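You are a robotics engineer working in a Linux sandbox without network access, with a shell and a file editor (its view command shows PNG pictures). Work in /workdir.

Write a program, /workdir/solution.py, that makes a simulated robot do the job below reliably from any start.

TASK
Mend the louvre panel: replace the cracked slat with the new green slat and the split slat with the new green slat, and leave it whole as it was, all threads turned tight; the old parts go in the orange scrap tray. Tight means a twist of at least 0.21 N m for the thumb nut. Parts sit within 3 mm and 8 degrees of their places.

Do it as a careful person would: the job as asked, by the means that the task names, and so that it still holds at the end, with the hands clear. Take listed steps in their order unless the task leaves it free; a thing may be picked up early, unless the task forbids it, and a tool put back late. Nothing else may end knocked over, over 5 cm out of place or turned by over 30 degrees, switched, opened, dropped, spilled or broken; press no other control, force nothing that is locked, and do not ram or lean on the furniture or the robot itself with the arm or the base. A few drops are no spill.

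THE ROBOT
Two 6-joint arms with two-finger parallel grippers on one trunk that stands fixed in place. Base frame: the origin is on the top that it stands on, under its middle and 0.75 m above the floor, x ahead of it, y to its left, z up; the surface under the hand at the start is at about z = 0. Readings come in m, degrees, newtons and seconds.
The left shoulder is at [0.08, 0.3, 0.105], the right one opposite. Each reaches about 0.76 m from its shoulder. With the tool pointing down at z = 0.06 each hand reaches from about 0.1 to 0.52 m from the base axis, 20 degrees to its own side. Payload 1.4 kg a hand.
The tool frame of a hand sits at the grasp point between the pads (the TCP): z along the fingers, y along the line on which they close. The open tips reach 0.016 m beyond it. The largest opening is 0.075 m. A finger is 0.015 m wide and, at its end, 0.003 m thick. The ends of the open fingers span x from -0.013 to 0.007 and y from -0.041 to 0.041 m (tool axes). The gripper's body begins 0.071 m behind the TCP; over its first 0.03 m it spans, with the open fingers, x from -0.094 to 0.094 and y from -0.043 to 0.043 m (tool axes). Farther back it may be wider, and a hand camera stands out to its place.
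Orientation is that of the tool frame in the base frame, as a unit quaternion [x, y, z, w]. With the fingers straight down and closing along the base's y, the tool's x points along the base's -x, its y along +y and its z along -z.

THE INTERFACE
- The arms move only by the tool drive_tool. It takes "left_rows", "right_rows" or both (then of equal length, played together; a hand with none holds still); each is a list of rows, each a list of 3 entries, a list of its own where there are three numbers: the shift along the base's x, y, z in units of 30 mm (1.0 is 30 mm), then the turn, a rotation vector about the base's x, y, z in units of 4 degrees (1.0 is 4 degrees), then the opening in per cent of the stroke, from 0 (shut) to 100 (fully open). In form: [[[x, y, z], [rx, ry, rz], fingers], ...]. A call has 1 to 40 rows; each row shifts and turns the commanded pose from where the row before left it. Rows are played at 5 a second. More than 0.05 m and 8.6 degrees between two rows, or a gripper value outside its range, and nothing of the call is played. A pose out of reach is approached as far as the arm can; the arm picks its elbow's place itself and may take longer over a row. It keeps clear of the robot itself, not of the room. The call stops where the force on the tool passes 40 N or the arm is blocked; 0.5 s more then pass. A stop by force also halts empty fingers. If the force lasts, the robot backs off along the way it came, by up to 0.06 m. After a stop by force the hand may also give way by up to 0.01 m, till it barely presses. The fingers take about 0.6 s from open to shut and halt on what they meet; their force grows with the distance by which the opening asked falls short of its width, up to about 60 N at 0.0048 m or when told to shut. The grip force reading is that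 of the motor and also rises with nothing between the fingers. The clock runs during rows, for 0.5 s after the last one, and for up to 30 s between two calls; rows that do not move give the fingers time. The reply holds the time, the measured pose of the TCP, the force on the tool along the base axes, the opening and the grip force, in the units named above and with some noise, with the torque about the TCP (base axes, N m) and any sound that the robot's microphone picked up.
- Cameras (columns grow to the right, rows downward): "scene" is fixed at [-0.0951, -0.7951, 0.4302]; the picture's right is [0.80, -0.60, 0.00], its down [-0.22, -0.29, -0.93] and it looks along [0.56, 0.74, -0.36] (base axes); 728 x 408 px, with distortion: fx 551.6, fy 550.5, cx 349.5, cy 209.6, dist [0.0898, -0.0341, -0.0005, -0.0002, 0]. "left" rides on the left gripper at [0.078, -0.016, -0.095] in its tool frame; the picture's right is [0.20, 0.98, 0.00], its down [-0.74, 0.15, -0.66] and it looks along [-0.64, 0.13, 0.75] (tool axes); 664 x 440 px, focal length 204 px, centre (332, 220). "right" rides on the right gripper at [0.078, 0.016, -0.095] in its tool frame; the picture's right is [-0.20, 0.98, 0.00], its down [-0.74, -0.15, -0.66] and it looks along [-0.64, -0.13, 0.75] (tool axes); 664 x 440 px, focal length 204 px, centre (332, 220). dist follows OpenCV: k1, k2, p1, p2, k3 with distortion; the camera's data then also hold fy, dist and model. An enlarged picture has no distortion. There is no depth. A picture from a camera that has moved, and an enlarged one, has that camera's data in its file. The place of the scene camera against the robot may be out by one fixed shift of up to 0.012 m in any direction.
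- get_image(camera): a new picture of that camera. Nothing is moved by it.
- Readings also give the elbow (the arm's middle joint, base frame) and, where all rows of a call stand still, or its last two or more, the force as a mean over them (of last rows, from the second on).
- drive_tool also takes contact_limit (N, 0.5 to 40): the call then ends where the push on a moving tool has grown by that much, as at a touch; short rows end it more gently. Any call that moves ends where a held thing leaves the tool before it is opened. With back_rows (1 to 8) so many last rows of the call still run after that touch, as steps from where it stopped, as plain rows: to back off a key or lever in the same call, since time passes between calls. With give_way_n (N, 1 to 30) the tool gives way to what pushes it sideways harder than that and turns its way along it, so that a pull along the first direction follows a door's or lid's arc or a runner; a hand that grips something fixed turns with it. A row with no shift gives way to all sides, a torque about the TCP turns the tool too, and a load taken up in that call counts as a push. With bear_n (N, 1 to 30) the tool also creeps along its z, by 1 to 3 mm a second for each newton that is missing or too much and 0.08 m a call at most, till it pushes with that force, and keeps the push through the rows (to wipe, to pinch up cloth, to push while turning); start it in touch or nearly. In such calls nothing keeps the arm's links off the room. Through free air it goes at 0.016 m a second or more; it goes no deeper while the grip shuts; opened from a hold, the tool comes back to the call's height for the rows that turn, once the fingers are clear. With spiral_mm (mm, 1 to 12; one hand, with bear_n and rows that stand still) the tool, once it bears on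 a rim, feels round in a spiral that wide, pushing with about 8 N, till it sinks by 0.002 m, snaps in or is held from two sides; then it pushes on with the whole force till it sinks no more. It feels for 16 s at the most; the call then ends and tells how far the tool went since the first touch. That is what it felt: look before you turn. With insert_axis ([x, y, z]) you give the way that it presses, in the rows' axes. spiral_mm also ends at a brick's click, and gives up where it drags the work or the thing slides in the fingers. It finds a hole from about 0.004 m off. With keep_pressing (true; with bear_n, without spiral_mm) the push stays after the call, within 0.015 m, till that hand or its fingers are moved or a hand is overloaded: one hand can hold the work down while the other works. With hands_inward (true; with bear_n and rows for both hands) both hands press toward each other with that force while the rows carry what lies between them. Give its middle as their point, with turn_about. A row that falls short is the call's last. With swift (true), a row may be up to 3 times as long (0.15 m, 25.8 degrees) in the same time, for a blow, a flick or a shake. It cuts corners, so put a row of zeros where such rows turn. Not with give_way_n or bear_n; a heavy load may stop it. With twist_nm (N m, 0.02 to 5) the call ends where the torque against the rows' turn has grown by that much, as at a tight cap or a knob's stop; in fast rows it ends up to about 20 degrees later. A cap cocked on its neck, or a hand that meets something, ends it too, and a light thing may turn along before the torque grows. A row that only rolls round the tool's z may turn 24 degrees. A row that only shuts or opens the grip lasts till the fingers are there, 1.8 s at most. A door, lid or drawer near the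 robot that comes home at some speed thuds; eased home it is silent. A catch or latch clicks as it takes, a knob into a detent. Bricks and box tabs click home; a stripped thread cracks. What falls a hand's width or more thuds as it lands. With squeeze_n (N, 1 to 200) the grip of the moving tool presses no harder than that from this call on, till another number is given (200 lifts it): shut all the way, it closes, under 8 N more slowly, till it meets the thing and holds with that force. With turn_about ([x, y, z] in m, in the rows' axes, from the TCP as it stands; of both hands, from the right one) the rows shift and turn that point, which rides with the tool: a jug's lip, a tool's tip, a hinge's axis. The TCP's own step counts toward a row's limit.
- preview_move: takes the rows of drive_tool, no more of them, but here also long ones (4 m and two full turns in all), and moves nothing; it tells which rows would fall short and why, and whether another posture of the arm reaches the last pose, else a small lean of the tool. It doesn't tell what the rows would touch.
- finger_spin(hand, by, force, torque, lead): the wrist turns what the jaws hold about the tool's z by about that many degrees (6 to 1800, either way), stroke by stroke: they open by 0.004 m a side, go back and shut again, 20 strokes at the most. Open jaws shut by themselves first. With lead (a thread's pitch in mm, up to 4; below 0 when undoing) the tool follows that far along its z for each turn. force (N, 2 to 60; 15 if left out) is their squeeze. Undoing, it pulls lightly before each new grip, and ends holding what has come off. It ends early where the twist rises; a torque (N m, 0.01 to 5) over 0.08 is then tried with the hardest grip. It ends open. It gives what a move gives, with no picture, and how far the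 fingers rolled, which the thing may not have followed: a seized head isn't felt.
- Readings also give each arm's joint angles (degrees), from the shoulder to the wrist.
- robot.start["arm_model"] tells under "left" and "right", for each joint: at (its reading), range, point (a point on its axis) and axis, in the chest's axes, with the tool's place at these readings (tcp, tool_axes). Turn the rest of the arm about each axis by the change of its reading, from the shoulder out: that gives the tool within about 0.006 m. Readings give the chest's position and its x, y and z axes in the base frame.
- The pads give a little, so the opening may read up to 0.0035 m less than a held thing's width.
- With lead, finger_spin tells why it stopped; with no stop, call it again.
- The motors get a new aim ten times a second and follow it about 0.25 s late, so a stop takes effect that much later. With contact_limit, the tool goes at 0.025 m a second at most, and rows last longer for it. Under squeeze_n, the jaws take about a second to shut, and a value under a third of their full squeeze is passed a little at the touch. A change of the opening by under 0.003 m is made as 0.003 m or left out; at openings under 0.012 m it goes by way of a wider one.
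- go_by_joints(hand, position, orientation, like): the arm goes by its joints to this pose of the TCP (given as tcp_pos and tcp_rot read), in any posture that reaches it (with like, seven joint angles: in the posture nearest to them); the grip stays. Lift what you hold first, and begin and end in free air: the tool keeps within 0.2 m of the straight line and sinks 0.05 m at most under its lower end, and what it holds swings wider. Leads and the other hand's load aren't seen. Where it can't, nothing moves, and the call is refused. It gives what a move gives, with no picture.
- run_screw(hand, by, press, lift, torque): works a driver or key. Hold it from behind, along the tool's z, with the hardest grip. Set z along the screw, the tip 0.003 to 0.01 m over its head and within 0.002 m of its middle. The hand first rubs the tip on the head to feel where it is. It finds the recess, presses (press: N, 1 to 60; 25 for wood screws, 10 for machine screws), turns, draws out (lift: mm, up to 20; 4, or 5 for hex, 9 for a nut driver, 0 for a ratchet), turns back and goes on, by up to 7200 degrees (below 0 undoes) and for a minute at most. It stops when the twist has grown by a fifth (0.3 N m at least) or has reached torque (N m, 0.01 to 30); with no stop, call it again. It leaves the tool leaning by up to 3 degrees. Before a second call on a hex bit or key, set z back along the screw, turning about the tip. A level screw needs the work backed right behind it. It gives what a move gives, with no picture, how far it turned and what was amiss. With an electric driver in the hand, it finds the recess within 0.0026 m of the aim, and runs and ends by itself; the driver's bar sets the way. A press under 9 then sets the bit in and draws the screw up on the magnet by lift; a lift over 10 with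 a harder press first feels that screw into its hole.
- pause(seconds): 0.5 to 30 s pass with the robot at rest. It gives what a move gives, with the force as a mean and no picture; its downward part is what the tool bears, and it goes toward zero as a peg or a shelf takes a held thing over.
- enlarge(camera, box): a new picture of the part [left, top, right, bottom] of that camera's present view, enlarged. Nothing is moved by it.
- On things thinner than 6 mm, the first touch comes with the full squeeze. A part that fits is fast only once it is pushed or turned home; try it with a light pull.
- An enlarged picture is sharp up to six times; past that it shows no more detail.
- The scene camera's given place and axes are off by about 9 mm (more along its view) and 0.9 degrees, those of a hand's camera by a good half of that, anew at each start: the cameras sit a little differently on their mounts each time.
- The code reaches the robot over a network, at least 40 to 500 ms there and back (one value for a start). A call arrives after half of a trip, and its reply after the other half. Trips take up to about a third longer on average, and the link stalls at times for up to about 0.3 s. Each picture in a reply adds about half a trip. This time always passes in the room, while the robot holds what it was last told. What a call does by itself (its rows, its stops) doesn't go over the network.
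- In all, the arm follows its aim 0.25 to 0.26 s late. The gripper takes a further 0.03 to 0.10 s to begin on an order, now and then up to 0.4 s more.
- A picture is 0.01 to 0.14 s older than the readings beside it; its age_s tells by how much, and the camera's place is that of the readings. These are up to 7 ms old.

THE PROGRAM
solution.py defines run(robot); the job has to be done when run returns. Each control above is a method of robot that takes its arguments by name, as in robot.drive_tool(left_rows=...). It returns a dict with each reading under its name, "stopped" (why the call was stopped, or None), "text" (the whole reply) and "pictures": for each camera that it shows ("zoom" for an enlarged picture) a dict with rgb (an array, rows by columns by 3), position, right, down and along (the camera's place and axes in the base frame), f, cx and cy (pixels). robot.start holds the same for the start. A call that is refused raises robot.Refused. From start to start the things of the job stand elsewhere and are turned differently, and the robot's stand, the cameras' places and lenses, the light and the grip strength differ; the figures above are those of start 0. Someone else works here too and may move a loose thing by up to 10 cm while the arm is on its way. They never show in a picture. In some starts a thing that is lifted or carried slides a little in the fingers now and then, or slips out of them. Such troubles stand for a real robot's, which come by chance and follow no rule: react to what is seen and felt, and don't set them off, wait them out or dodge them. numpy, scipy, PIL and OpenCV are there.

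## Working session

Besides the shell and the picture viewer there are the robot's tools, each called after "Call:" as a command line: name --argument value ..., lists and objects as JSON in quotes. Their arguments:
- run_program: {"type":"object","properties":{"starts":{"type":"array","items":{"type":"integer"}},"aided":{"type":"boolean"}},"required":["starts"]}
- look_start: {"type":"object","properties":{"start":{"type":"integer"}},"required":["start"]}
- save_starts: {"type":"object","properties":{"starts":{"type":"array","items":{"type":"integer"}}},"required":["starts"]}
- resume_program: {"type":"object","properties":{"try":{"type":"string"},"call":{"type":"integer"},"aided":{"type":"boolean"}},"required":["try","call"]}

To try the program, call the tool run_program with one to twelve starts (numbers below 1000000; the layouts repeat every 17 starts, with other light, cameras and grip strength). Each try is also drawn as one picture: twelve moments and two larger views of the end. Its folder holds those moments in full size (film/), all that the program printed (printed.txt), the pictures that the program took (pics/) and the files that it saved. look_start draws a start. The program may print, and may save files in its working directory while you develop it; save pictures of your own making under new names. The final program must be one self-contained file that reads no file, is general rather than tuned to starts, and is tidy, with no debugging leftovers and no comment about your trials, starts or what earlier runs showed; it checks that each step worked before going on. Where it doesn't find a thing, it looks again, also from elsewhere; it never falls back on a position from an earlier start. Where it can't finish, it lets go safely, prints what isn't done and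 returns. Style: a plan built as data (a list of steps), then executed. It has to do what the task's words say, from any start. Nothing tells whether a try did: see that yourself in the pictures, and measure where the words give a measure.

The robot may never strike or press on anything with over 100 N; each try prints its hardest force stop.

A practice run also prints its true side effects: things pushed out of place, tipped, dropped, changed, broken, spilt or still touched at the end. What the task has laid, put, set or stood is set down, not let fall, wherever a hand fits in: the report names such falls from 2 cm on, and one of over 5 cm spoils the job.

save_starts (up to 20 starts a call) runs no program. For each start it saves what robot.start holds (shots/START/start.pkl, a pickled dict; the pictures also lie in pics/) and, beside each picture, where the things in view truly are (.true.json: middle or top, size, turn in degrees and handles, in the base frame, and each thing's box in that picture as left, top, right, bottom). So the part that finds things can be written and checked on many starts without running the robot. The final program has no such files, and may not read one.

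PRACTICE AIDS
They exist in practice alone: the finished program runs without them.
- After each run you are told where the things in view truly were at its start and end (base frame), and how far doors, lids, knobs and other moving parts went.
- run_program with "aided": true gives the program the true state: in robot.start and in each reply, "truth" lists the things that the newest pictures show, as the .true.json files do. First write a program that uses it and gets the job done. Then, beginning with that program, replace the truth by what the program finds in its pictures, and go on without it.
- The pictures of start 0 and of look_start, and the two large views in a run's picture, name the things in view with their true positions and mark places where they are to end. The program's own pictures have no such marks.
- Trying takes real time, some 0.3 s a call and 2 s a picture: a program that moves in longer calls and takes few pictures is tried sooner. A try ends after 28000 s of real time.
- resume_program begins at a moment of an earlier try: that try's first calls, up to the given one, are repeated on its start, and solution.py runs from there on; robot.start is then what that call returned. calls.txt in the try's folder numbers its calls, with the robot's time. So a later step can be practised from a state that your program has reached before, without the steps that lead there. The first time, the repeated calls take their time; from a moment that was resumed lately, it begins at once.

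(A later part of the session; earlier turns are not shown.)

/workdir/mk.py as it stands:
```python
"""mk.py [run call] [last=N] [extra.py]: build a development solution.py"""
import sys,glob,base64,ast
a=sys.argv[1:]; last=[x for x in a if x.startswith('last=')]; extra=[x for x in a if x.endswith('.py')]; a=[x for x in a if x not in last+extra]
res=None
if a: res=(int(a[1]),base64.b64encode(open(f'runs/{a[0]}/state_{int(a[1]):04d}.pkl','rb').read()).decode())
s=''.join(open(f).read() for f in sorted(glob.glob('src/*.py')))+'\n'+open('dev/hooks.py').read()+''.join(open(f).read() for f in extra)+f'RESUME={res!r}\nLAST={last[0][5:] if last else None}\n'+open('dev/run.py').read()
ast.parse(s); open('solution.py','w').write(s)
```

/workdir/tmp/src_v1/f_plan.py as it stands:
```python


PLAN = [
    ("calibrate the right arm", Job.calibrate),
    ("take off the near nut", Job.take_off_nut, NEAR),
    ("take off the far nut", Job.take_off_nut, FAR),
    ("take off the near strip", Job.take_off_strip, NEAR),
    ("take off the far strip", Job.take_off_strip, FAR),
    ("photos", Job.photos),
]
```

```bash
cd /workdir && sed -n 300,600p src/e_job.py; cat src/f_plan.py
```

```text
        if arm.pull(height * UP):
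            raise Failed(f"a {arm.held[0]} is stuck")

    def reach_in(self, arm, goal):
        """Go the last way to a grip along the fingers."""
        arm.move(goal @ shift(z=-0.025), within=2 * MM)
        if arm.creep(goal, goal[:3, 2], step=5 * MM):
            arm.ease(goal[:3, 2])

    def pick_up(self, arm, part, grip, axes=lambda pose: pose, looks=None):
        """Pick up a loose part; axes(pose) gives the axes in which the grip is meant."""
        room = self.room
        arm.set_fingers(grip.gap)
        room.approach(arm, part, lambda pose: axes(pose) @ grip.tool @ shift(z=-0.05), looks)
        arm.move(axes(room.pose[part]) @ grip.tool @ shift(z=-0.03), within=2 * MM)
        room.sight(part, room.views_of(arm, part), LIKELY)
        pose = room.pose[part]
        goal = axes(pose) @ grip.tool
        if grip is SIDE_GRIP:
            self.reach_in(arm, raised(goal, 0.003))
            arm.creep(raised(goal, -0.006), -UP, step=1.5 * MM)
            arm.ease(-UP)
        else:
            self.reach_in(arm, goal)
        self.close_on(arm, part, axes(pose) if part[0] == "nut" else pose, grip, axes(pose))
        self.lift(arm, 0.04)

    def take_out(self, part):
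        """Take a strip or a slat out of the frame."""
        arm, grip = self.right, GRIPS[part[0]]
        place = SEATS[part] @ grip.tool
        arm.set_fingers(grip.gap)
        self.hover(place @ shift(z=-0.05))
        arm.move(self.frame @ place @ shift(z=-0.028), within=2 * MM)
        self.room.sight(FRAME, [arm.look()])
        self.reach_in(arm, self.frame @ place)
        self.close_on(arm, part, self.frame @ SEATS[part], grip)
        self.lift(arm, 0.04)

    def seat(self, part, lead_in, rests_at, slack, bias):
        """Lower the held part from lead_in above its seat until it rests, feeling round where it catches."""
        arm = self.right

        def tool(height):
            return raised(SEATS[part], height) @ bias @ inv(arm.in_hand)

        def height():
            print("DEV seat", fmt(inv(self.frame @ SEATS[part]) @ arm.tool @ arm.in_hand), arm.force, arm.torque)
            return (inv(self.frame @ SEATS[part]) @ arm.tool @ arm.in_hand)[2, 3]

        for _ in range(4):
            self.hover(tool(lead_in + 0.02))
            self.inspect_hold(arm, SURE)
            arm.move(self.frame @ tool(lead_in + 0.012), within=2 * MM)
            self.room.sight(FRAME, [arm.look()])
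            arm.creep(self.frame @ tool(lead_in), -UP, step=4 * MM)
            height()
            bottom = self.frame @ tool(rests_at - 0.006)
            arm.creep(bottom, -UP)
            for radius in (1.5, 2.5, 3.5, 3.5):
                if height() < rests_at + 1.5 * MM:
                    break
                arm.wiggle(radius * MM, 0.3 * radius)
                if arm.force[2] < 4:
                    arm.creep(bottom, -UP, steer=False)
            if height() < rests_at + slack:
                arm.ease(-UP)
                self.let_go(arm, 0.03)
                self.room.seated.add(part)
                return
            self.lift(arm, lead_in + 0.01 - height())
        raise Failed(f"a {part[0]} does not go into its seat")

    def spot_for(self, footprint, wish, room, grip):
        """A bare place near a wished one where the right hand can lay a part."""
        def usable(spot):
            return self.right.reaches(spot @ grip) and self.right.reaches(raised(spot @ grip, 0.07))

        for dy in (0, -0.08, 0.08):
            self.room.survey(self.right, wish[0, 3] - 0.05, wish[1, 3] + dy)
            spot = self.room.free_spot(footprint, wish, room, usable)
            print("DEV spot", None if spot is None else fmt(spot))
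            if spot is not None:
                return spot
        raise Failed("there is no free place on the table")

    def lay_aside(self, spot):
        part = self.right.held
        self.set_down(self.right, spot)
        self.room.pose[part] = level(self.let_go(self.right, 0.035)) @ LOOKS[part[0]].pose

    def recover(self, arm):
        """Find out where a part has got to that slipped out of the fingers."""
        room, part, pose = self.room, arm.held, arm.tool @ arm.in_hand
        print("DEV SLIP", part, fmt(pose), "in frame", fmt(inv(self.frame) @ pose))
        arm.held = None
        arm.set_fingers(STROKE)
        arm.look()
        print("DEV", truth(part[0]))
        arm.travel(at_height(arm.tool, 0.13), within=0.02)
        arm.look()
        view = room.survey(arm, *pose[:2, 3])
        print("DEV", truth(part[0]))
        if part in SEATS and np.linalg.norm(gap(pose, self.frame @ SEATS[part])[:2]) < 0.01:
            room.seated.add(part)
            return
        room.find(arm, part, pose[:2, 3])

    # nuts

    def over_stud(self, side, height, yaw):
        return self.frame @ SEATS["nut", side] @ flat(0, 0, yaw, NUT_HEIGHT + height) @ DOWN

    def follow_frame(self, side):
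        """The frame creeps while a nut is turned."""
        screen = cylinder(side * STUD_X, 0, 0.016, (STRIP_TOP, 0.06), HAND).moved(self.frame)
        pose, share = fit([self.right.look()], self.room.solids(FRAME), level(self.frame), (5, 5, 3, 1, 1, 3), [screen])
        if share > FAINT:
            self.room.pose[FRAME] = pose

    def stroke(self, side, height, yaws, rise):
        """Grip the nut, turn it between two yaws, let go and turn back."""
        arm, (first, last) = self.right, yaws
        arm.move(self.over_stud(side, height, first), within=1.2 * MM, pace=5 * MM)
        path = [self.over_stud(side, height + rise * u, first + (last - first) * u) for u in np.linspace(0, 1, 11)]
        back = [self.over_stud(side, height + rise, yaw) for yaw in np.linspace(last, first, 9)]
        reply = arm.drive([arm.row(fingers=0), *arm.rows_through(path, 0), arm.row(fingers=0), arm.row(),
                           *arm.rows_through(back, arm.fingers), arm.row()], swift=True)
        if reply["stopped"]:
            raise Failed("the hand was stopped while it turned a nut: " + reply["stopped"])

    def take_off_nut(self, side):
        arm, nut, grip = self.right, ("nut", side), GRIPS["nut"]
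        if nut not in self.room.seated:
            return
        spot = self.spot_for((0.02, 0.02), flat(0.16, 0.02 + 0.03 * side, 50), 0.03, grip.tool)
        arm.set_fingers(grip.gap)
        self.hover(SEATS[nut] @ flat(0, 0, -45, 0.048) @ DOWN)
        rise = 0.0
        for count in range(1, 25):
            self.stroke(side, rise, (-45, 135), PITCH / 2)
            rise = min(rise + PITCH / 2, THREAD)
            if count % 3 == 1:
                self.follow_frame(side)
            if count > 2 * THREAD / PITCH:
                arm.move(self.over_stud(side, rise, -45), within=MM)
                self.close_on(arm, nut, self.over_stud(side, rise, -45) @ inv(grip.tool), grip)
                if not arm.pull(0.014 * UP, limit=5):
                    self.fit_hold(arm, (5, 0.7, 3, 0.5, 2, 0.5))
                    return self.lay_aside(spot)
                arm.held = None
                self.room.seated.add(nut)
                arm.set_fingers(grip.gap)
        raise Failed("a nut does not come off")

    def put_on_nut(self, side):
        arm, nut = self.right, ("nut", side)

        def facing(pose):
            return flat(pose[0, 3], pose[1, 3], 50, pose[2, 3])

        self.pick_up(arm, nut, GRIPS["nut"], facing)
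        self.inspect_hold(arm)
        self.seat(nut, STUD_TOP - STRIP_TOP + 2 * MM, THREAD, 2.5 * MM, turn(z=90))

    def run_down_nut(self, side):
        arm = self.right
        self.hover(SEATS["nut", side] @ flat(0, 0, 135, 0.055) @ DOWN)
        height = THREAD
        for count in range(10):
            press = 0.7 * MM if count < 3 else 0
            self.stroke(side, height + press, (135, -45), -PITCH / 2 - 2 * press)
            height -= PITCH / 2
            if count % 3 == 0:
                self.follow_frame(side)
                print("DEV", truth("nut"))
        for count in range(10):
            arm.move(self.over_stud(side, height, 135), within=1.2 * MM, pace=5 * MM)
            arm.set_fingers(0)
            path = [self.over_stud(side, height - PITCH / 2 * u, 135 - 180 * u) for u in np.linspace(0, 1, 25)]
            reply = arm.drive(arm.rows_through(path, 0), twist_nm=0.1)
            arm.look()
            print("DEV", truth("nut"), heading(inv(self.frame) @ arm.tool @ inv(DOWN)), arm.torque)
            if reply["stopped"]:
                for _ in range(12):
                    here = heading(inv(self.frame) @ arm.tool @ inv(DOWN))
                    arm.drive(arm.rows_through([self.over_stud(side, height, here), self.over_stud(side, height, here - 3)], 0) + [arm.row()] * 3)
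                    arm.look()
                    print("DEV tighten", heading(inv(self.frame) @ arm.tool @ inv(DOWN)), arm.force, arm.torque, truth("frame"), truth("nut"))
                    if abs(arm.torque[2]) > 0.3:
                        break
                arm.set_fingers(GRIPS["nut"].gap)
                arm.pull(0.03 * UP)
                return
            arm.set_fingers(GRIPS["nut"].gap)
            height = max(height - PITCH / 2, 0)
            arm.drive(arm.rows_through([self.over_stud(side, height, yaw) for yaw in np.linspace(-45, 135, 9)], arm.fingers), swift=True)
        raise Failed("a nut does not get tight")

    # strips

    def take_off_strip(self, side):
        strip = ("strip", side)
        if strip not in self.room.seated:
            return
        spot = self.spot_for((0.0145, 0.148), flat(0.32, -0.42 + 0.035 * side, -90), 0.02, GRIPS["strip"].tool)
        self.take_out(strip)
        self.right.travel(flat(0.3, -0.27, 45, CLEAR) @ DOWN, within=0.02)
        self.fit_hold(self.right, (5, 0.7, 3, 0.5, 2, 0.5))
        self.lay_aside(spot)

    def put_on_strip(self, side):
        strip = ("strip", side)
        if strip in self.room.seated:
            return
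        self.pick_up(self.right, strip, GRIPS["strip"], lambda pose: level(pose, pose[2, 3]))
        self.inspect_hold(self.right)
        self.right.travel(flat(0.3, -0.27, 45, CLEAR) @ DOWN, within=0.02)
        self.seat(strip, STUD_TOP - RAIL_TOP + 2 * MM, 0, 2.5 * MM, shift(side * 0.4 * MM))

    # slats

    def show_slat(self):
        """Hold a slat beside the frame, where it stands out against the table."""
        self.right.travel(level(self.frame) @ shift(-0.03, 0.19, 0.095) @ inv(self.right.in_hand), within=0.02)

    def take_out_slat(self, k):
        arm, slat, grip = self.right, self.damaged[k], GRIPS["slat"]
        if slat not in self.room.seated:
            return
        upright = shift(0, 0.008, 0.0185)
        spot = self.spot_for((0.09, 0.036), level(self.frame) @ shift(-0.02, 0.2), 0.03, upright @ grip.tool)
        self.take_out(slat)
        self.show_slat()
        change, share = self.fit_hold(arm, (3, 1, 0.02, 0.5, 0.02, 0.5))
        if share > LIKELY:
            self.pad_plane = from_twist(to_twist(change) * [0, 1, 0, 1, 0, 1])
        self.lay_aside(spot @ upright)
        self.room.pose[slat] = spot @ LOOKS["slat"].pose

    def scrap_slat(self, k):
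        arm, room, slat = self.left, self.room, self.damaged[k]
        self.go_home(self.right)
        self.pick_up(arm, slat, SIDE_GRIP, lambda pose: level(pose, pose[2, 3]))
        place = shift(0, 0.03 - 0.06 * k, TRAY_FLOOR)
        room.approach(arm, TRAY, lambda tray: level(tray) @ place @ shift(-0.07, 0, 0.12) @ DOWN)
        goal = level(room.pose[TRAY]) @ place @ shift(z=0.0075) @ SIDE_GRIP.tool
        self.set_down(arm, goal @ arm.in_hand)
        arm.grip = SIDE_GRIP._replace(gap=0.049)
        room.pose["slat", f"old {k}"] = self.let_go(arm, 0.05)
        self.go_home(arm)
        arm.look()

    def put_in_slat(self, k):
        arm, slat = self.right, self.damaged[k]
        self.pick_up(arm, NEW_SLATS[k], GRIPS["slat"], looks=["racked slat"])
        arm.in_hand = self.pad_plane @ arm.in_hand
        self.show_slat()
        self.inspect_hold(arm)
        self.seat_as = slat
        SEATS[NEW_SLATS[k]] = SEATS[slat]
        self.seat(NEW_SLATS[k], 0.028, 0, 6 * MM, shift())
        self.room.seated.remove(NEW_SLATS[k])
        self.room.seated.add(slat)
        self.room.sight(FRAME, [arm.look()])


PLAN = [
    ("calibrate the right arm", Job.calibrate_right),
    ("find the damaged slats", Job.find_damage),
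    ("calibrate the left arm", Job.calibrate_left),
    ("find the new slats and the tray", Job.find_supplies),
    ("take off the near nut", Job.take_off_nut, NEAR),
    ("take off the far nut", Job.take_off_nut, FAR),
    ("take off the near strip", Job.take_off_strip, NEAR),
    ("take off the far strip", Job.take_off_strip, FAR),
    ("take out the first damaged slat", Job.take_out_slat, 0),
    ("lay it in the scrap tray", Job.scrap_slat, 0),
    ("put a new slat in its place", Job.put_in_slat, 0),
    ("take out the second damaged slat", Job.take_out_slat, 1),
    ("lay it in the scrap tray", Job.scrap_slat, 1),
    ("put a new slat in its place", Job.put_in_slat, 1),
    ("put on the far strip", Job.put_on_strip, FAR),
    ("put on the near strip", Job.put_on_strip, NEAR),
    ("put on the far nut", Job.put_on_nut, FAR),
    ("run down the far nut", Job.run_down_nut, FAR),
    ("put on the near nut", Job.put_on_nut, NEAR),
    ("run down the near nut", Job.run_down_nut, NEAR),
]
```

```bash
cd /workdir && cat dev/hooks.py dev/run.py dev/dry.py dev/off.py dev/show.py
```

```text
import pickle, time
np.set_printoptions(precision=4,suppress=True,linewidth=170)
DEV={'n':0,'truth':None,'calls':0}
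LOG=open('log.txt','w'); OUT=open('out.txt','w'); _print=print
def print(*a): _print(*a,file=OUT,flush=True)
class Spy:
    def __init__(s,robot):
        s._r=robot; s.start=dict(robot.start); s.start['pictures']={**{k:dict(position=[0,0,0],right=[1,0,0],down=[0,1,0],along=[0,0,1]) for k in('left','right')},**s.start.get('pictures',{})}; DEV['last']=s.start; DEV['clock']=s.start['clock']; s.Refused=robot.Refused; DEV['truth']=robot.start.get('truth')
    def __getattr__(s,k):
        f=getattr(s._r,k)
        def g(**a):
            r=f(**a); DEV['calls']+=1
            if r.get('truth'): DEV['truth']=r['truth']
            if 'clock' in r: DEV['clock']=r['clock']
            skip=('left_','right_','clock','chest','taken','right joints','left joints')
            ls=[l for l in r['text'].split('\n') if not l.startswith(skip) and 'f, cx and cy' not in l and l.strip()]
            ls=[l.replace('the force on the tool changed by as much as was asked; the commanded pose now lies on the row\'s line, as far along as the tool got','TOUCH') for l in ls]
            if k=='drive_tool':
                sd='right' if 'right_rows' in a else 'left'
                LOG.write('#%d t=%.1f %s n=%d %s pos %s F %s T %s open %.1f grip %.0f %s\n'%(DEV['calls'],r['clock'],sd,len(a[sd+'_rows']),{x:y for x,y in a.items() if 'rows' not in x},np.round(np.array(r[sd+'_tcp_pos'])*1000,1),r[sd+'_ft_force'],r[sd+'_torque'],r[sd+'_opening']*1000,r[sd+'_grasp_force'],' | '.join(ls))); LOG.flush()
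            if ls: print('   #%d %s %s'%(DEV['calls'],k,' | '.join(ls)[:500]))
            if k in('get_image','enlarge'): DEV['rgb']=list(r['pictures'].values())[0]['rgb']
            DEV['last']=r
            return r
        return g
_vinit=View.__init__
def _vi(self,picture,arm):
    _vinit(self,picture,arm); self.n=DEV['calls']; self.truth=DEV['truth']
    d=dict(png=cv2.imencode('.png',np.asarray(picture['rgb'])[...,::-1])[1].tobytes(),pic={k:v for k,v in picture.items() if k!='rgb'},side=arm.side,joints=arm.joints,opening=arm.opening,errors=arm.errors,mount=arm.mount,given=arm.given_mount,base=arm.base,truth=DEV['truth'],held=arm.held,in_hand=arm.in_hand,pose=dict(DEV['job'].room.pose),seated=set(DEV['job'].room.seated))
    pickle.dump(d,open('v%04d.pkl'%self.n,'wb'))
View.__init__=_vi
def fmt(T):
    t=to_twist(T); return '[%.1f %.1f %.1f | %.2f %.2f %.2f]'%(*(t[:3]*1000),*np.degrees(t[3:]))
def fmt6(t): return '[%.1f %.1f %.1f | %.2f %.2f %.2f]'%(*(t[:3]*1000),*np.degrees(t[3:]))
def truth(name):
    return [(t['centre'],t['yaw'],t['tilt']) for t in (DEV['truth'] or []) if name in t['name'] and 'centre' in t]
def overlay(view,solids,pose,others=(),sc=2):
    im=cv2.resize(np.uint8(view.image),None,fx=sc,fy=sc,interpolation=cv2.INTER_CUBIC)
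    _,px,_,g=model_edges(view,solids,others,pose)
    for (u,v),s in zip(px*sc,g): cv2.circle(im,(int(u),int(v)),1,(255,255,255) if s else (255,0,255),-1)
    return im
_fit=fit
def fit(views,solids,guess,spread,others=(),*a,**k):
    pose,share=_fit(views,solids,guess,spread,others,*a,**k)
    if DEV.get('quiet'): return pose,share
    print('   fit',[v.n for v in views],len(solids),fmt(pose),'moved',fmt(inv(guess)@pose),'%.2f'%share)
    for v in views:
        DEV['n']+=1
        cv2.imwrite('f%04d_%03d.jpg'%(v.n,DEV['n']),overlay(v,solids,pose,others)[...,::-1],[1,85])
    return pose,share
def whole(nuts=(-1,1),strips=(-1,1),slats=range(6)):
    S=frame_solids()
    for i in slats: S+=moved(slat_solids(),shift(0,SLAT_Y[i],SLAT_Z))
    for s in strips: S+=moved(strip_solids(),shift(s*STUD_X,0,RAIL_TOP))
    for s in nuts: S+=moved(nut_solids(),shift(s*STUD_X,0,STRIP_TOP))
    return S
def rows_along(a,poses,fingers):
    reads=[a.read_pose(p) for p in poses]
    return [[list(s[:3]/.03),list(np.degrees(s[3:])/4),fingers] for s in (gap(p,q) for p,q in zip(reads,reads[1:]))]
def still(f): return [[[0,0,0],[0,0,0],f]]
def restore(a,st):
    a.errors,a.mount,a.given_mount=[np.array(x) for x in st[:3]]; a.fingers=100*a.opening/STROKE
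    return np.array(st[3])
def dump(a,F): print('call',DEV['calls'],DEV['clock']); print('STATE',repr((a.errors.tolist(),a.mount.tolist(),a.given_mount.tolist(),F.tolist())))
def rep(a,F,tag=''):
    r=DEV['last']; s=a.side
    print(tag,'#%d t=%.1f tool'%(DEV['calls'],DEV['clock']),fmt(inv(F)@a.tool@inv(DOWN)),'open %.1f'%(a.opening*1000),'grip',r.get(s+'_grasp_force'),'F',a.force,'T',r.get(s+'_torque'),r.get('stopped'))
import base64
KEEP=('errors','mount','given_mount','fingers','base','held','in_hand','grip')
def _plain(v): return ('GRIP',tuple(v)) if isinstance(v,Grip) else v
def _dump(job,k):
    st={'step':k,'job':{n:v for n,v in job.__dict__.items() if n not in('right','left','room')},'room':{n:v for n,v in job.room.__dict__.items() if n!='arms'},
        'arms':{s:{n:_plain(v) for n,v in getattr(job,s).__dict__.items() if n in KEEP} for s in('right','left')}}
    pickle.dump(st,open('state_%04d.pkl'%DEV['calls'],'wb'))
def run(robot):
    robot=Spy(robot); job=Job(robot); first=0; t0=time.time(); DEV['job']=job
    if RESUME:
        DEV['calls']=RESUME[0]; st=pickle.loads(base64.b64decode(RESUME[1])); first=st['step']; job.__dict__.update(st['job']); job.room.__dict__.update(st['room'])
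        for s in st['arms']: getattr(job,s).__dict__.update({n:Grip(*v[1]) if isinstance(v,tuple) and v[0]=='GRIP' else v for n,v in st['arms'][s].items()})
    for k,(name,step,*args) in list(enumerate(PLAN))[first:LAST]:
        _dump(job,k); print('=== step %d %s: call %d, clock %.0f, real %.0f'%(k,name,DEV['calls'],DEV['clock'],time.time()-t0))
        try:
            for attempt in range(4):
                try: step(job,*args); break
                except Slipped as e:
                    print('SLIPPED',e); _print('SLIPPED',name,e)
                    for arm in(job.right,job.left):
                        if arm.held: job.recover(arm)
            else: raise Failed('too many slips')
        except Failed as e:
            print('FAILED',e); _print('FAILED',name,e); return
    _dump(job,k+1); print('=== end: call %d, clock %.0f, real %.0f'%(DEV['calls'],DEV['clock'],time.time()-t0))
    print({k:fmt(v) for k,v in job.room.pose.items()})
"""dry run of solution.py against a fake robot (catches plain programming errors only)"""
import os,sys,pickle,numpy as np
from scipy.spatial.transform import Rotation as Ro
os.makedirs('/workdir/tmp/dry',exist_ok=True); os.chdir('/workdir/tmp/dry')
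G={'__name__':'sol'}; exec(compile(open('/workdir/solution.py').read(),'/workdir/solution.py','exec'),G)
class Fake:
    class Refused(Exception): pass
    def __init__(s):
        s.start=pickle.load(open('/workdir/shots/0/start.pkl','rb')); s.arms={k:G['Arm'](s,k) for k in('left','right')}; s.t=0; s.n=0
    def reply(s,stopped=None):
        r={'text':'','stopped':stopped,'clock':s.t,'pictures':{}}
        for k,a in s.arms.items():
            r[k+'_tcp_pos']=list(a.read[:3,3]); r[k+'_tcp_rot']=list(Ro.from_matrix(a.read[:3,:3]).as_quat())
            r[k+'_joint angles']=list(np.degrees(np.insert(a.joints,2,0))); r[k+'_opening']=a.opening; r[k+'_ft_force']=[0,0,0]; r[k+'_torque']=[0,0,.3 if s.tight else 0]; r[k+'_grasp_force']=0
        return r
    tight=False
    def drive_tool(s,left_rows=None,right_rows=None,**o):
        for k,rows in(('left',left_rows),('right',right_rows)):
            if not rows: continue
            a=s.arms[k]; assert 1<=len(rows)<=40,len(rows)
            for p,r,f in rows:
                m=3 if o.get('swift') else 1
                assert np.linalg.norm(p)*.03<=.05*m and (np.linalg.norm(r)*4<=8.6*m) and 0<=f<=100,(p,r,f)
                T=a.read.copy(); T[:3,3]+=np.array(p)*.03; T[:3,:3]=Ro.from_rotvec(np.radians(4)*np.array(r)).as_matrix()@T[:3,:3]
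                a.joints,got=a.solve(T); a.read=T if G['distance'](T,got)<.001 else got; s.t+=.2
                if f>0: a.opening=f*.075/100; a.pre=a.opening
                else: a.opening={16:.005,60:.042}.get(round(a.pre*1000),.0275)
        s.t+=.7
        if 'twist_nm' in o: s.tight=True; return s.reply('twist')
        return s.reply()
    def pic(s,k):
        a=s.arms[k]; C=a.read@a.mount; p=dict(s.start['pictures'][k]); p.update(position=C[:3,3],right=C[:3,0],down=C[:3,1],along=C[:3,2]); return p
    def get_image(s,camera): r=s.reply(); r['pictures']={camera:s.pic(camera)}; return r
    def enlarge(s,camera,box): r=s.reply(); r['pictures']={'zoom':s.pic(camera)}; return r
    def pause(s,seconds): return s.reply()
    def finger_spin(s,**k): s.tight=True; return s.reply('twist')
flat=G['flat']; real_fit=G['fit']; real_c=G['Room'].candidates
def fit(views,solids,guess,*a,**k):
    if np.random.rand()<.1: real_fit(views,solids,guess,*a,**k)
    return guess,.9
G['fit']=fit
def cand(self,view,thing,look,around,reach):
    real_c(self,view,thing,look,around,reach)
    P={('frame',0):flat(.354,-.163,7),('tray',0):flat(.326,.365,-2),('slat','new 0'):flat(.318,.15,-14,.03),('slat','new 1'):flat(.333,.21,-14,.03)}
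    return [(.9,P.get(thing,self.pose.get(thing)))]
G['Room'].candidates=cand
real_m=G['Arm'].calibrate_mount
G['Arm'].calibrate_mount=lambda s:(s.look(),True)[1]
G['is_bare0']=G['is_bare']; G['is_bare']=lambda c:G['is_bare0'](c)|True
fd=G['Job'].find_damage
def find_damage(job):
    try: fd(job)
    except G['Failed']: pass
    job.damaged=[('slat',4),('slat',1)]
G['PLAN'][:]=[(n,find_damage if f is fd else f,*a) for n,f,*a in G['PLAN']]
f=Fake(); G['run'](f); print('dry run ended, clock',f.t)
"""offline helpers: load the sources and saved views"""
import glob,pickle,sys
src=''.join(open(f).read() for f in sorted(glob.glob('/workdir/src/*.py')))
exec(compile(src,'src','exec'))
np.set_printoptions(precision=4,suppress=True,linewidth=170)
class R0:
    def __init__(s,n): s.start=pickle.load(open(f'/workdir/shots/{n%17}/start.pkl','rb'))
def load(run,n):
    d=pickle.load(open(f'/workdir/runs/{run}/v{n:04d}.pkl','rb'))
    a=Arm(R0(int(run.split('start')[1].split('_')[0])),d['side']);a.joints=d['joints'];a.opening=d['opening'];a.errors=d['errors'];a.mount=d['mount'];a.given_mount=d['given'];a.base=d.get('base',np.eye(4));a.held=d.get('held');a.in_hand=d.get('in_hand')
    rgb=cv2.imdecode(np.frombuffer(d['png'],np.uint8),1)[...,::-1].copy()
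    v=View(dict(d['pic'],rgb=rgb),a);v.rgb=rgb;v.truth=d['truth'];v.n=n;a.read=v.read;a.plain_view=v
    v.room=Room([a]);v.room.pose=d.get('pose',{});v.room.seated=d.get('seated',set())
    return v
def fmt(T):
    t=to_twist(T); return '[%.1f %.1f %.1f | %.2f %.2f %.2f]'%(*(t[:3]*1000),*np.degrees(t[3:]))
def fmt6(t): return '[%.1f %.1f %.1f | %.2f %.2f %.2f]'%(*(t[:3]*1000),*np.degrees(t[3:]))
def overlay(view,solids,pose,others=(),sc=2,im=None):
    if im is None: im=cv2.resize(view.rgb,None,fx=sc,fy=sc,interpolation=cv2.INTER_CUBIC)
    _,px,_,g=model_edges(view,solids,others,pose)
    for (u,v),s in zip(px*sc,g): cv2.circle(im,(int(u),int(v)),1 if sc>1 else 0,(255,255,255) if s else (255,0,255),-1)
    return im
def save(f,im): cv2.imwrite(f,np.ascontiguousarray(im[...,::-1]))
def grid(ims,cols):
    ims=list(ims)
    while len(ims)%cols: ims.append(ims[0]*0)
    return np.vstack([np.hstack(ims[i:i+cols]) for i in range(0,len(ims),cols)])
def whole(nuts=(-1,1),strips=(-1,1),slats=range(6)):
    S=frame_solids()
    for i in slats: S+=moved(slat_solids(),shift(0,SLAT_Y[i],SLAT_Z))
    for s in strips: S+=moved(strip_solids(),shift(s*STUD_X,0,RAIL_TOP))
    for s in nuts: S+=moved(nut_solids(),shift(s*STUD_X,0,STRIP_TOP))
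    return S
def rectify(v,F,cx,cy,z,half=.022,res=.0001,ticks=True):
    s=np.arange(-half,half,res)
    Y,X=np.meshgrid(cy-s,cx-s)   # up = +X, left = +Y
    P=apply(inv(v.camera)@F,np.dstack([X,Y,np.full_like(X,z)]))
    im=cv2.remap(v.rgb,np.float32(v.pixels(P)-.5),None,cv2.INTER_CUBIC)
    im=np.uint8(np.clip((im/255.)**.8*255,0,255))
    if ticks:
        for m in range(int((cx-half)*1000)+1,int((cx+half)*1000)+1):
            r=int(round((cx+half-m/1000)/res))
            cv2.line(im,(0,r),(12 if m%5==0 else 5,r),(255,255,255),1)
            if m%5==0:
                cv2.putText(im,str(m),(14,r+4),0,.35,(255,255,0),1)
                for n in range(int((cy-half)*1000)+1,int((cy+half)*1000)+1):
                    if n%5==0: cv2.circle(im,(int(round((cy+half-n/1000)/res)),r),1,(255,0,255),-1)
        for n in range(int((cy-half)*1000)+1,int((cy+half)*1000)+1):
            c=int(round((cy+half-n/1000)/res))
            cv2.line(im,(c,0),(c,12 if n%5==0 else 5),(255,255,255),1)
            if n%5==0: cv2.putText(im,str(n),(c-10,24),0,.35,(255,255,0),1)
    return im
"""show.py run cols n n ...: tile fit overlays (f####) or plain views"""
exec(open('/workdir/dev/off.py').read())
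run=sys.argv[1]; ims=[]
for a in sys.argv[3:]:
    fs=sorted(glob.glob(f'/workdir/runs/{run}/f{int(a.rstrip("v")):04d}_*.jpg'))
    im=cv2.imread(fs[0])[...,::-1] if fs and not a.endswith('v') else load(run,int(a.rstrip('v'))).rgb
    w=1400//int(sys.argv[2]); ims.append(cv2.resize(np.ascontiguousarray(im),(w,w*440//664),interpolation=cv2.INTER_AREA))
save('/workdir/tmp/a.png',grid(ims,int(sys.argv[2])))
```

```bash
cd /workdir && sed -i 's/if f>0: a.opening=f\*.075\/100; a.pre=a.opening/if f>0: a.opening=f*.075\/100; a.pre=a.opening; s.tight=False/' dev/dry.py && python3 mk.py && time python3 dev/dry.py; tail -5 tmp/dry/out.txt; nproc; free -g
```

```text
dry run ended, clock 1065.100000000073
DEV tighten -74.99999999999983 [0 0 0] [0.  0.  0.3] [] []
DEV tighten -77.9999999999998 [0 0 0] [0.  0.  0.3] [] []
DEV tighten -80.99999999999982 [0 0 0] [0.  0.  0.3] [] []
=== end: call 754, clock 1065, real 16
{('frame', 0): '[354.0 -163.0 0.0 | 0.00 0.00 7.00]', ('tray', 0): '[326.0 365.0 0.0 | 0.00 0.00 -2.00]', ('rest', 0): '[325.5 180.0 0.0 | 0.00 0.00 -14.00]', ('slat', 'old 0'): '[327.0 395.0 9.5 | 49.99 -0.87 -1.87]', ('slat', 'old 1'): '[325.0 335.0 9.5 | 49.99 -0.87 -1.87]'}
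2
               total        used        free      shared  buff/cache   available
Mem:               3           0           3           0           0           3
Swap:              0           0           0
real	0m16.306s
user	0m18.265s
sys	0m0.375s
```

Call:
run_program --starts '[2,7,12,15]' --aided true

```text
start 2: the program ran to its end; ended at 853 s after 531 calls; force stops 0; side effects: sh slat is still touched; picture: runs/013_start2/film.png
truly, at the start (base frame, m): green louvre frame middle [0.352, -0.173, 0.025], turned -88.0 degrees; green slat middle [0.342, -0.073, 0.021], turned -88.0 degrees; green slat middle [0.319, 0.219, 0.03], turned -80.0 degrees; green slat middle [0.345, -0.153, 0.021], turned -88.0 degrees; green slat middle [0.347, -0.193, 0.021], turned -88.0 degrees; green slat middle [0.33, 0.158, 0.03], turned -80.0 degrees; green slat middle [0.35, -0.273, 0.021], turned -88.0 degrees; cover strip middle [0.256, -0.176, 0.032], turned -88.0 degrees; cover strip middle [0.436, -0.169, 0.032], turned -88.0 degrees; thumb nut middle [0.256, -0.176, 0.044], turned -88.0 degrees; thumb nut middle [0.436, -0.169, 0.044], turned -88.0 degrees; cracked slat middle [0.344, -0.113, 0.021], turned -88.0 degrees; split slat middle [0.348, -0.233, 0.021], turned -88.0 degrees; orange scrap tray top [0.334, 0.365, 0.004], turned -90.0 degrees; orange scrap tray middle [0.334, 0.365, 0.015], turned -90.0 degrees; slat rest middle [0.325, 0.188, 0.012], turned -80.0 degrees
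truly, at the end (base frame, m): green louvre frame middle [0.35, -0.171, 0.025], turned -88.0 degrees; green slat middle [0.342, -0.071, 0.021], turned -88.0 degrees; green slat middle [0.319, 0.219, 0.03], turned -80.0 degrees; green slat middle [0.344, -0.151, 0.021], turned -88.0 degrees; green slat middle [0.345, -0.191, 0.021], turned -88.0 degrees; green slat middle [0.341, -0.112, 0.045], turned -89.0 degrees; green slat middle [0.348, -0.271, 0.021], turned -88.0 degrees; cover strip middle [0.322, -0.453, 0.005], turned -180.0 degrees; cover strip middle [0.322, -0.382, 0.005], turned -180.0 degrees; thumb nut middle [0.163, -0.013, 0.007], turned 2.0 degrees; thumb nut middle [0.355, -0.092, 0.007], turned 127.0 degrees; cracked slat middle [0.339, 0.397, 0.012], turned -90.0 degrees; split slat middle [0.346, -0.231, 0.021], turned -88.0 degrees; orange scrap tray top [0.334, 0.365, 0.004], turned -90.0 degrees; orange scrap tray middle [0.334, 0.365, 0.015], turned -90.0 degrees; mosquito heater switch middle [0.56, -0.01, 0.025], turned to -7.0 degrees (shut -7.0, open 7.0)
truly, parts that move: mosquito heater switch turns from -7 (shut) to 7 (open) degrees: -7 at the start, -7 to -7 on the way, -7 at the end; desk fan speed dial turns from 0 (shut) to 120 (open) degrees: 0 at the start, 0 to 0 on the way, 0 at the end
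SLIPPED take off the near nut a nut slipped out of the fingers
SLIPPED take off the far nut a nut slipped out of the fingers
FAILED put a new slat in its place a slat does not go into its seat

start 7: the program crashed; ended at 1123 s after 737 calls; force stops 0; side effects: sh nut is still touched; picture: runs/013_start7/film.png
truly, at the start (base frame, m): green louvre frame middle [0.338, -0.171, 0.025], turned -102.0 degrees; green slat middle [0.354, -0.072, 0.021], turned -102.0 degrees; green slat middle [0.328, 0.243, 0.03], turned -89.0 degrees; green slat middle [0.337, -0.15, 0.021], turned -102.0 degrees; green slat middle [0.329, -0.189, 0.021], turned -102.0 degrees; green slat middle [0.329, 0.181, 0.03], turned -89.0 degrees; green slat middle [0.312, -0.268, 0.021], turned -102.0 degrees; cover strip middle [0.245, -0.151, 0.032], turned -102.0 degrees; cover strip middle [0.421, -0.189, 0.032], turned -102.0 degrees; thumb nut middle [0.245, -0.151, 0.044], turned -102.0 degrees; thumb nut middle [0.421, -0.189, 0.044], turned -102.0 degrees; cracked slat middle [0.346, -0.111, 0.021], turned -102.0 degrees; split slat middle [0.32, -0.229, 0.021], turned -102.0 degrees; orange scrap tray top [0.332, 0.37, 0.004], turned -90.0 degrees; orange scrap tray middle [0.332, 0.37, 0.015], turned -90.0 degrees; slat rest middle [0.328, 0.212, 0.012], turned -89.0 degrees
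truly, at the end (base frame, m): green louvre frame middle [0.333, -0.154, 0.025], turned -94.0 degrees; green slat middle [0.334, -0.054, 0.021], turned -94.0 degrees; green slat middle [0.324, -0.214, 0.021], turned -94.0 degrees; green slat middle [0.329, -0.134, 0.021], turned -94.0 degrees; green slat middle [0.326, -0.174, 0.021], turned -94.0 degrees; green slat middle [0.33, -0.094, 0.021], turned -94.0 degrees; green slat middle [0.32, -0.254, 0.021], turned -94.0 degrees; cover strip middle [0.237, -0.147, 0.032], turned -94.0 degrees; cover strip middle [0.417, -0.16, 0.032], turned -94.0 degrees; thumb nut middle [0.153, -0.019, 0.007], turned 147.0 degrees; thumb nut middle [0.417, -0.16, 0.046], turned -116.0 degrees; cracked slat middle [0.338, 0.405, 0.012], turned -89.0 degrees; split slat middle [0.339, 0.343, 0.012], turned -91.0 degrees; orange scrap tray top [0.332, 0.372, 0.004], turned -91.0 degrees; orange scrap tray middle [0.332, 0.372, 0.015], turned -91.0 degrees; mosquito heater switch middle [0.56, -0.01, 0.025], turned to -7.0 degrees (shut -7.0, open 7.0)
truly, parts that move: mosquito heater switch turns from -7 (shut) to 7 (open) degrees: -7 at the start, -7 to -7 on the way, -7 at the end; desk fan speed dial turns from 0 (shut) to 120 (open) degrees: 0 at the start, 0 to 0 on the way, 0 at the end
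Traceback (most recent call last):
  File "solution.py", line 1378, in run
    try: step(job,*args); break
         ~~~~^^^^^^^^^^^
  File "solution.py", line 1183, in run_down_nut
    reply = arm.drive(arm.rows_through(path, 0), twist_nm=0.1)
  File "solution.py", line 551, in drive
    reply = self.note(self.robot.drive_tool(**{self.side + "_rows": rows}, **options))
                      ~~~~~~~~~~~~~~~~~~~~~^^^^^^^^^^^^^^^^^^^^^^^^^^^^^^^^^^^^^^^^^^
  File "solution.py", line 1304, in g
    r=f(**a); DEV['calls']+=1
Refused: row 24 steps farther than a row can; nothing moved

start 12: the program ran to its end; ended at 38 s after 29 calls; force stops 0; side effects: none; picture: runs/013_start12/film.png
truly, at the start (base frame, m): green louvre frame middle [0.328, -0.19, 0.025], turned -92.0 degrees; green slat middle [0.326, -0.09, 0.021], turned -92.0 degrees; green slat middle [0.32, 0.225, 0.03], turned -97.0 degrees; green slat middle [0.323, -0.17, 0.021], turned -92.0 degrees; green slat middle [0.321, -0.21, 0.021], turned -92.0 degrees; green slat middle [0.312, 0.164, 0.03], turned -97.0 degrees; green slat middle [0.318, -0.29, 0.021], turned -92.0 degrees; cover strip middle [0.232, -0.186, 0.032], turned -92.0 degrees; cover strip middle [0.412, -0.194, 0.032], turned -92.0 degrees; thumb nut middle [0.232, -0.186, 0.044], turned -92.0 degrees; thumb nut middle [0.412, -0.194, 0.044], turned -92.0 degrees; cracked slat middle [0.325, -0.13, 0.021], turned -92.0 degrees; split slat middle [0.319, -0.25, 0.021], turned -92.0 degrees; orange scrap tray top [0.32, 0.37, 0.004], turned -90.0 degrees; orange scrap tray middle [0.32, 0.37, 0.015], turned -90.0 degrees; slat rest middle [0.316, 0.194, 0.012], turned -97.0 degrees
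truly, at the end (base frame, m): green louvre frame middle [0.328, -0.19, 0.025], turned -92.0 degrees; green slat middle [0.326, -0.09, 0.021], turned -92.0 degrees; green slat middle [0.32, 0.225, 0.03], turned -97.0 degrees; green slat middle [0.323, -0.17, 0.021], turned -92.0 degrees; green slat middle [0.321, -0.21, 0.021], turned -92.0 degrees; green slat middle [0.312, 0.164, 0.03], turned -97.0 degrees; green slat middle [0.318, -0.29, 0.021], turned -92.0 degrees; cover strip middle [0.232, -0.186, 0.032], turned -92.0 degrees; cover strip middle [0.412, -0.194, 0.032], turned -92.0 degrees; thumb nut middle [0.412, -0.194, 0.044], turned -92.0 degrees; cracked slat middle [0.325, -0.13, 0.021], turned -92.0 degrees; split slat middle [0.319, -0.25, 0.021], turned -92.0 degrees; orange scrap tray top [0.32, 0.37, 0.004], turned -90.0 degrees; orange scrap tray middle [0.32, 0.37, 0.015], turned -90.0 degrees; slat rest middle [0.316, 0.194, 0.012], turned -97.0 degrees; desk fan speed dial middle [0.467, 0.553, 0.047], turned to 0.0 degrees (shut 0.0, open 120.0)
truly, parts that move: desk fan speed dial turns from 0 (shut) to 120 (open) degrees: 0 at the start, 0 to 0 on the way, 0 at the end
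FAILED calibrate the right arm the right fingertips are not to be seen

start 15: the program ran to its end; ended at 33 s after 25 calls; force stops 0; side effects: none; picture: runs/013_start15/film.png
truly, at the start (base frame, m): green louvre frame middle [0.361, -0.185, 0.025], turned -96.0 degrees; green slat middle [0.366, -0.085, 0.021], turned -96.0 degrees; green slat middle [0.34, 0.222, 0.03], turned -85.0 degrees; green slat middle [0.358, -0.164, 0.021], turned -96.0 degrees; green slat middle [0.353, -0.204, 0.021], turned -96.0 degrees; green slat middle [0.346, 0.16, 0.03], turned -85.0 degrees; green slat middle [0.345, -0.284, 0.021], turned -96.0 degrees; cover strip middle [0.266, -0.175, 0.032], turned -96.0 degrees; cover strip middle [0.445, -0.194, 0.032], turned -96.0 degrees; thumb nut middle [0.266, -0.175, 0.044], turned -96.0 degrees; thumb nut middle [0.445, -0.194, 0.044], turned -96.0 degrees; cracked slat middle [0.362, -0.124, 0.021], turned -96.0 degrees; split slat middle [0.349, -0.244, 0.021], turned -96.0 degrees; orange scrap tray top [0.311, 0.365, 0.004], turned -93.0 degrees; orange scrap tray middle [0.311, 0.365, 0.015], turned -93.0 degrees; slat rest middle [0.343, 0.191, 0.012], turned -85.0 degrees
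truly, at the end (base frame, m): green louvre frame middle [0.361, -0.185, 0.025], turned -96.0 degrees; green slat middle [0.366, -0.085, 0.021], turned -96.0 degrees; green slat middle [0.34, 0.222, 0.03], turned -85.0 degrees; green slat middle [0.358, -0.164, 0.021], turned -96.0 degrees; green slat middle [0.353, -0.204, 0.021], turned -96.0 degrees; green slat middle [0.346, 0.16, 0.03], turned -85.0 degrees; green slat middle [0.345, -0.284, 0.021], turned -96.0 degrees; cover strip middle [0.266, -0.175, 0.032], turned -96.0 degrees; cover strip middle [0.445, -0.194, 0.032], turned -96.0 degrees; thumb nut middle [0.266, -0.175, 0.044], turned -96.0 degrees; thumb nut middle [0.445, -0.194, 0.044], turned -96.0 degrees; cracked slat middle [0.362, -0.124, 0.021], turned -96.0 degrees; split slat middle [0.349, -0.244, 0.021], turned -96.0 degrees; orange scrap tray top [0.311, 0.365, 0.004], turned -93.0 degrees; orange scrap tray middle [0.311, 0.365, 0.015], turned -93.0 degrees; slat rest middle [0.343, 0.191, 0.012], turned -85.0 degrees
FAILED calibrate the right arm the right fingertips are not to be seen
```

```bash
cd /workdir && ls runs/013_start12 | head -50; cat runs/013_start12/out.txt; cat runs/013_start15/out.txt; python3 dev/show.py 013_start12 3 $(ls runs/013_start12 | grep '^v' | sed 's/v0*\([0-9]*\).pkl/\1v/' | head -9)
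```

```text
calls.txt
f0002_001.jpg
f0002_002.jpg
f0002_003.jpg
f0002_004.jpg
f0004_005.jpg
f0004_006.jpg
f0004_007.jpg
f0004_008.jpg
f0006_009.jpg
f0006_010.jpg
f0006_011.jpg
f0006_012.jpg
film
film.png
log.txt
out.txt
pics
printed.txt
solution.py
state_0000.pkl
v0002.pkl
v0004.pkl
v0006.pkl
v0009.pkl
v0011.pkl
v0013.pkl
v0017.pkl
v0019.pkl
v0021.pkl
v0025.pkl
v0027.pkl
v0029.pkl
=== step 0 calibrate the right arm: call 0, clock 0, real 0
   fit [2] 58 [298.9 -202.0 1.4 | -0.70 1.24 -5.38] moved [-2.2 0.9 1.4 | -0.74 1.22 -1.38] 0.14
   fit [2] 58 [299.5 -241.6 -7.9 | -0.32 -2.08 -6.21] moved [1.3 3.5 -7.9 | -0.25 -2.08 -2.21] 0.03
   fit [2] 58 [302.8 -162.1 0.3 | -0.40 1.07 -5.48] moved [-2.7 10.6 0.3 | -0.48 1.04 2.52] 0.05
   fit [2] 58 [292.3 -281.4 0.8 | -0.16 0.58 -5.00] moved [-2.7 -0.6 0.8 | -0.18 0.57 -1.00] 0.03
   fit [4] 58 [295.2 -198.7 -3.0 | -0.29 0.30 -6.12] moved [-0.4 4.3 -3.0 | -0.31 0.28 1.88] 0.13
   fit [4] 58 [292.3 -173.4 5.9 | 0.66 2.04 -5.64] moved [-5.6 -1.2 5.9 | 0.51 2.08 2.36] 0.05
   fit [4] 58 [291.7 -238.3 -4.0 | 0.14 -0.43 -5.61] moved [-2.9 -5.5 -4.0 | 0.15 -0.42 -1.61] 0.05
   fit [4] 58 [287.9 -278.2 -4.1 | 0.00 -0.48 -5.40] moved [0.7 9.0 -4.1 | 0.03 -0.48 2.60] 0.03
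   fit [6] 58 [303.4 -204.3 3.7 | -0.84 5.00 -5.34] moved [-0.8 1.6 3.7 | -1.01 4.97 -1.34] 0.37
   fit [6] 58 [304.2 -245.5 -12.1 | -0.51 -5.66 -4.39] moved [3.6 -6.2 -12.1 | -0.31 -5.67 -0.39] 0.07
   fit [6] 58 [305.4 -164.0 4.3 | -0.64 4.44 -5.23] moved [0.6 12.0 4.3 | -0.79 4.41 -1.23] 0.10
   fit [6] 58 [281.3 -204.3 4.8 | -0.22 -6.88 7.37] moved [7.5 0.1 4.8 | -0.93 -6.82 -4.61] 0.06
FAILED the right fingertips are not to be seen
=== step 0 calibrate the right arm: call 0, clock 0, real 0
   fit [2] 58 [359.0 -178.8 1.9 | -0.59 3.18 -2.88] moved [-5.3 2.8 1.9 | -0.70 3.16 1.12] 0.12
   fit [2] 58 [387.4 -180.4 2.1 | -0.91 2.11 -2.86] moved [-6.9 -3.9 2.1 | -0.83 2.14 -6.86] 0.40
   fit [2] 58 [378.8 -115.8 -7.6 | 6.07 -3.12 -4.83] moved [8.9 -2.2 -7.6 | 6.17 -2.91 -0.84] 0.02
   fit [2] 58 [378.5 -153.1 -2.4 | 2.83 -3.27 -3.32] moved [11.6 -0.3 -2.4 | 2.94 -3.17 0.68] 0.03
FAILED the right fingertips are not to be seen
```

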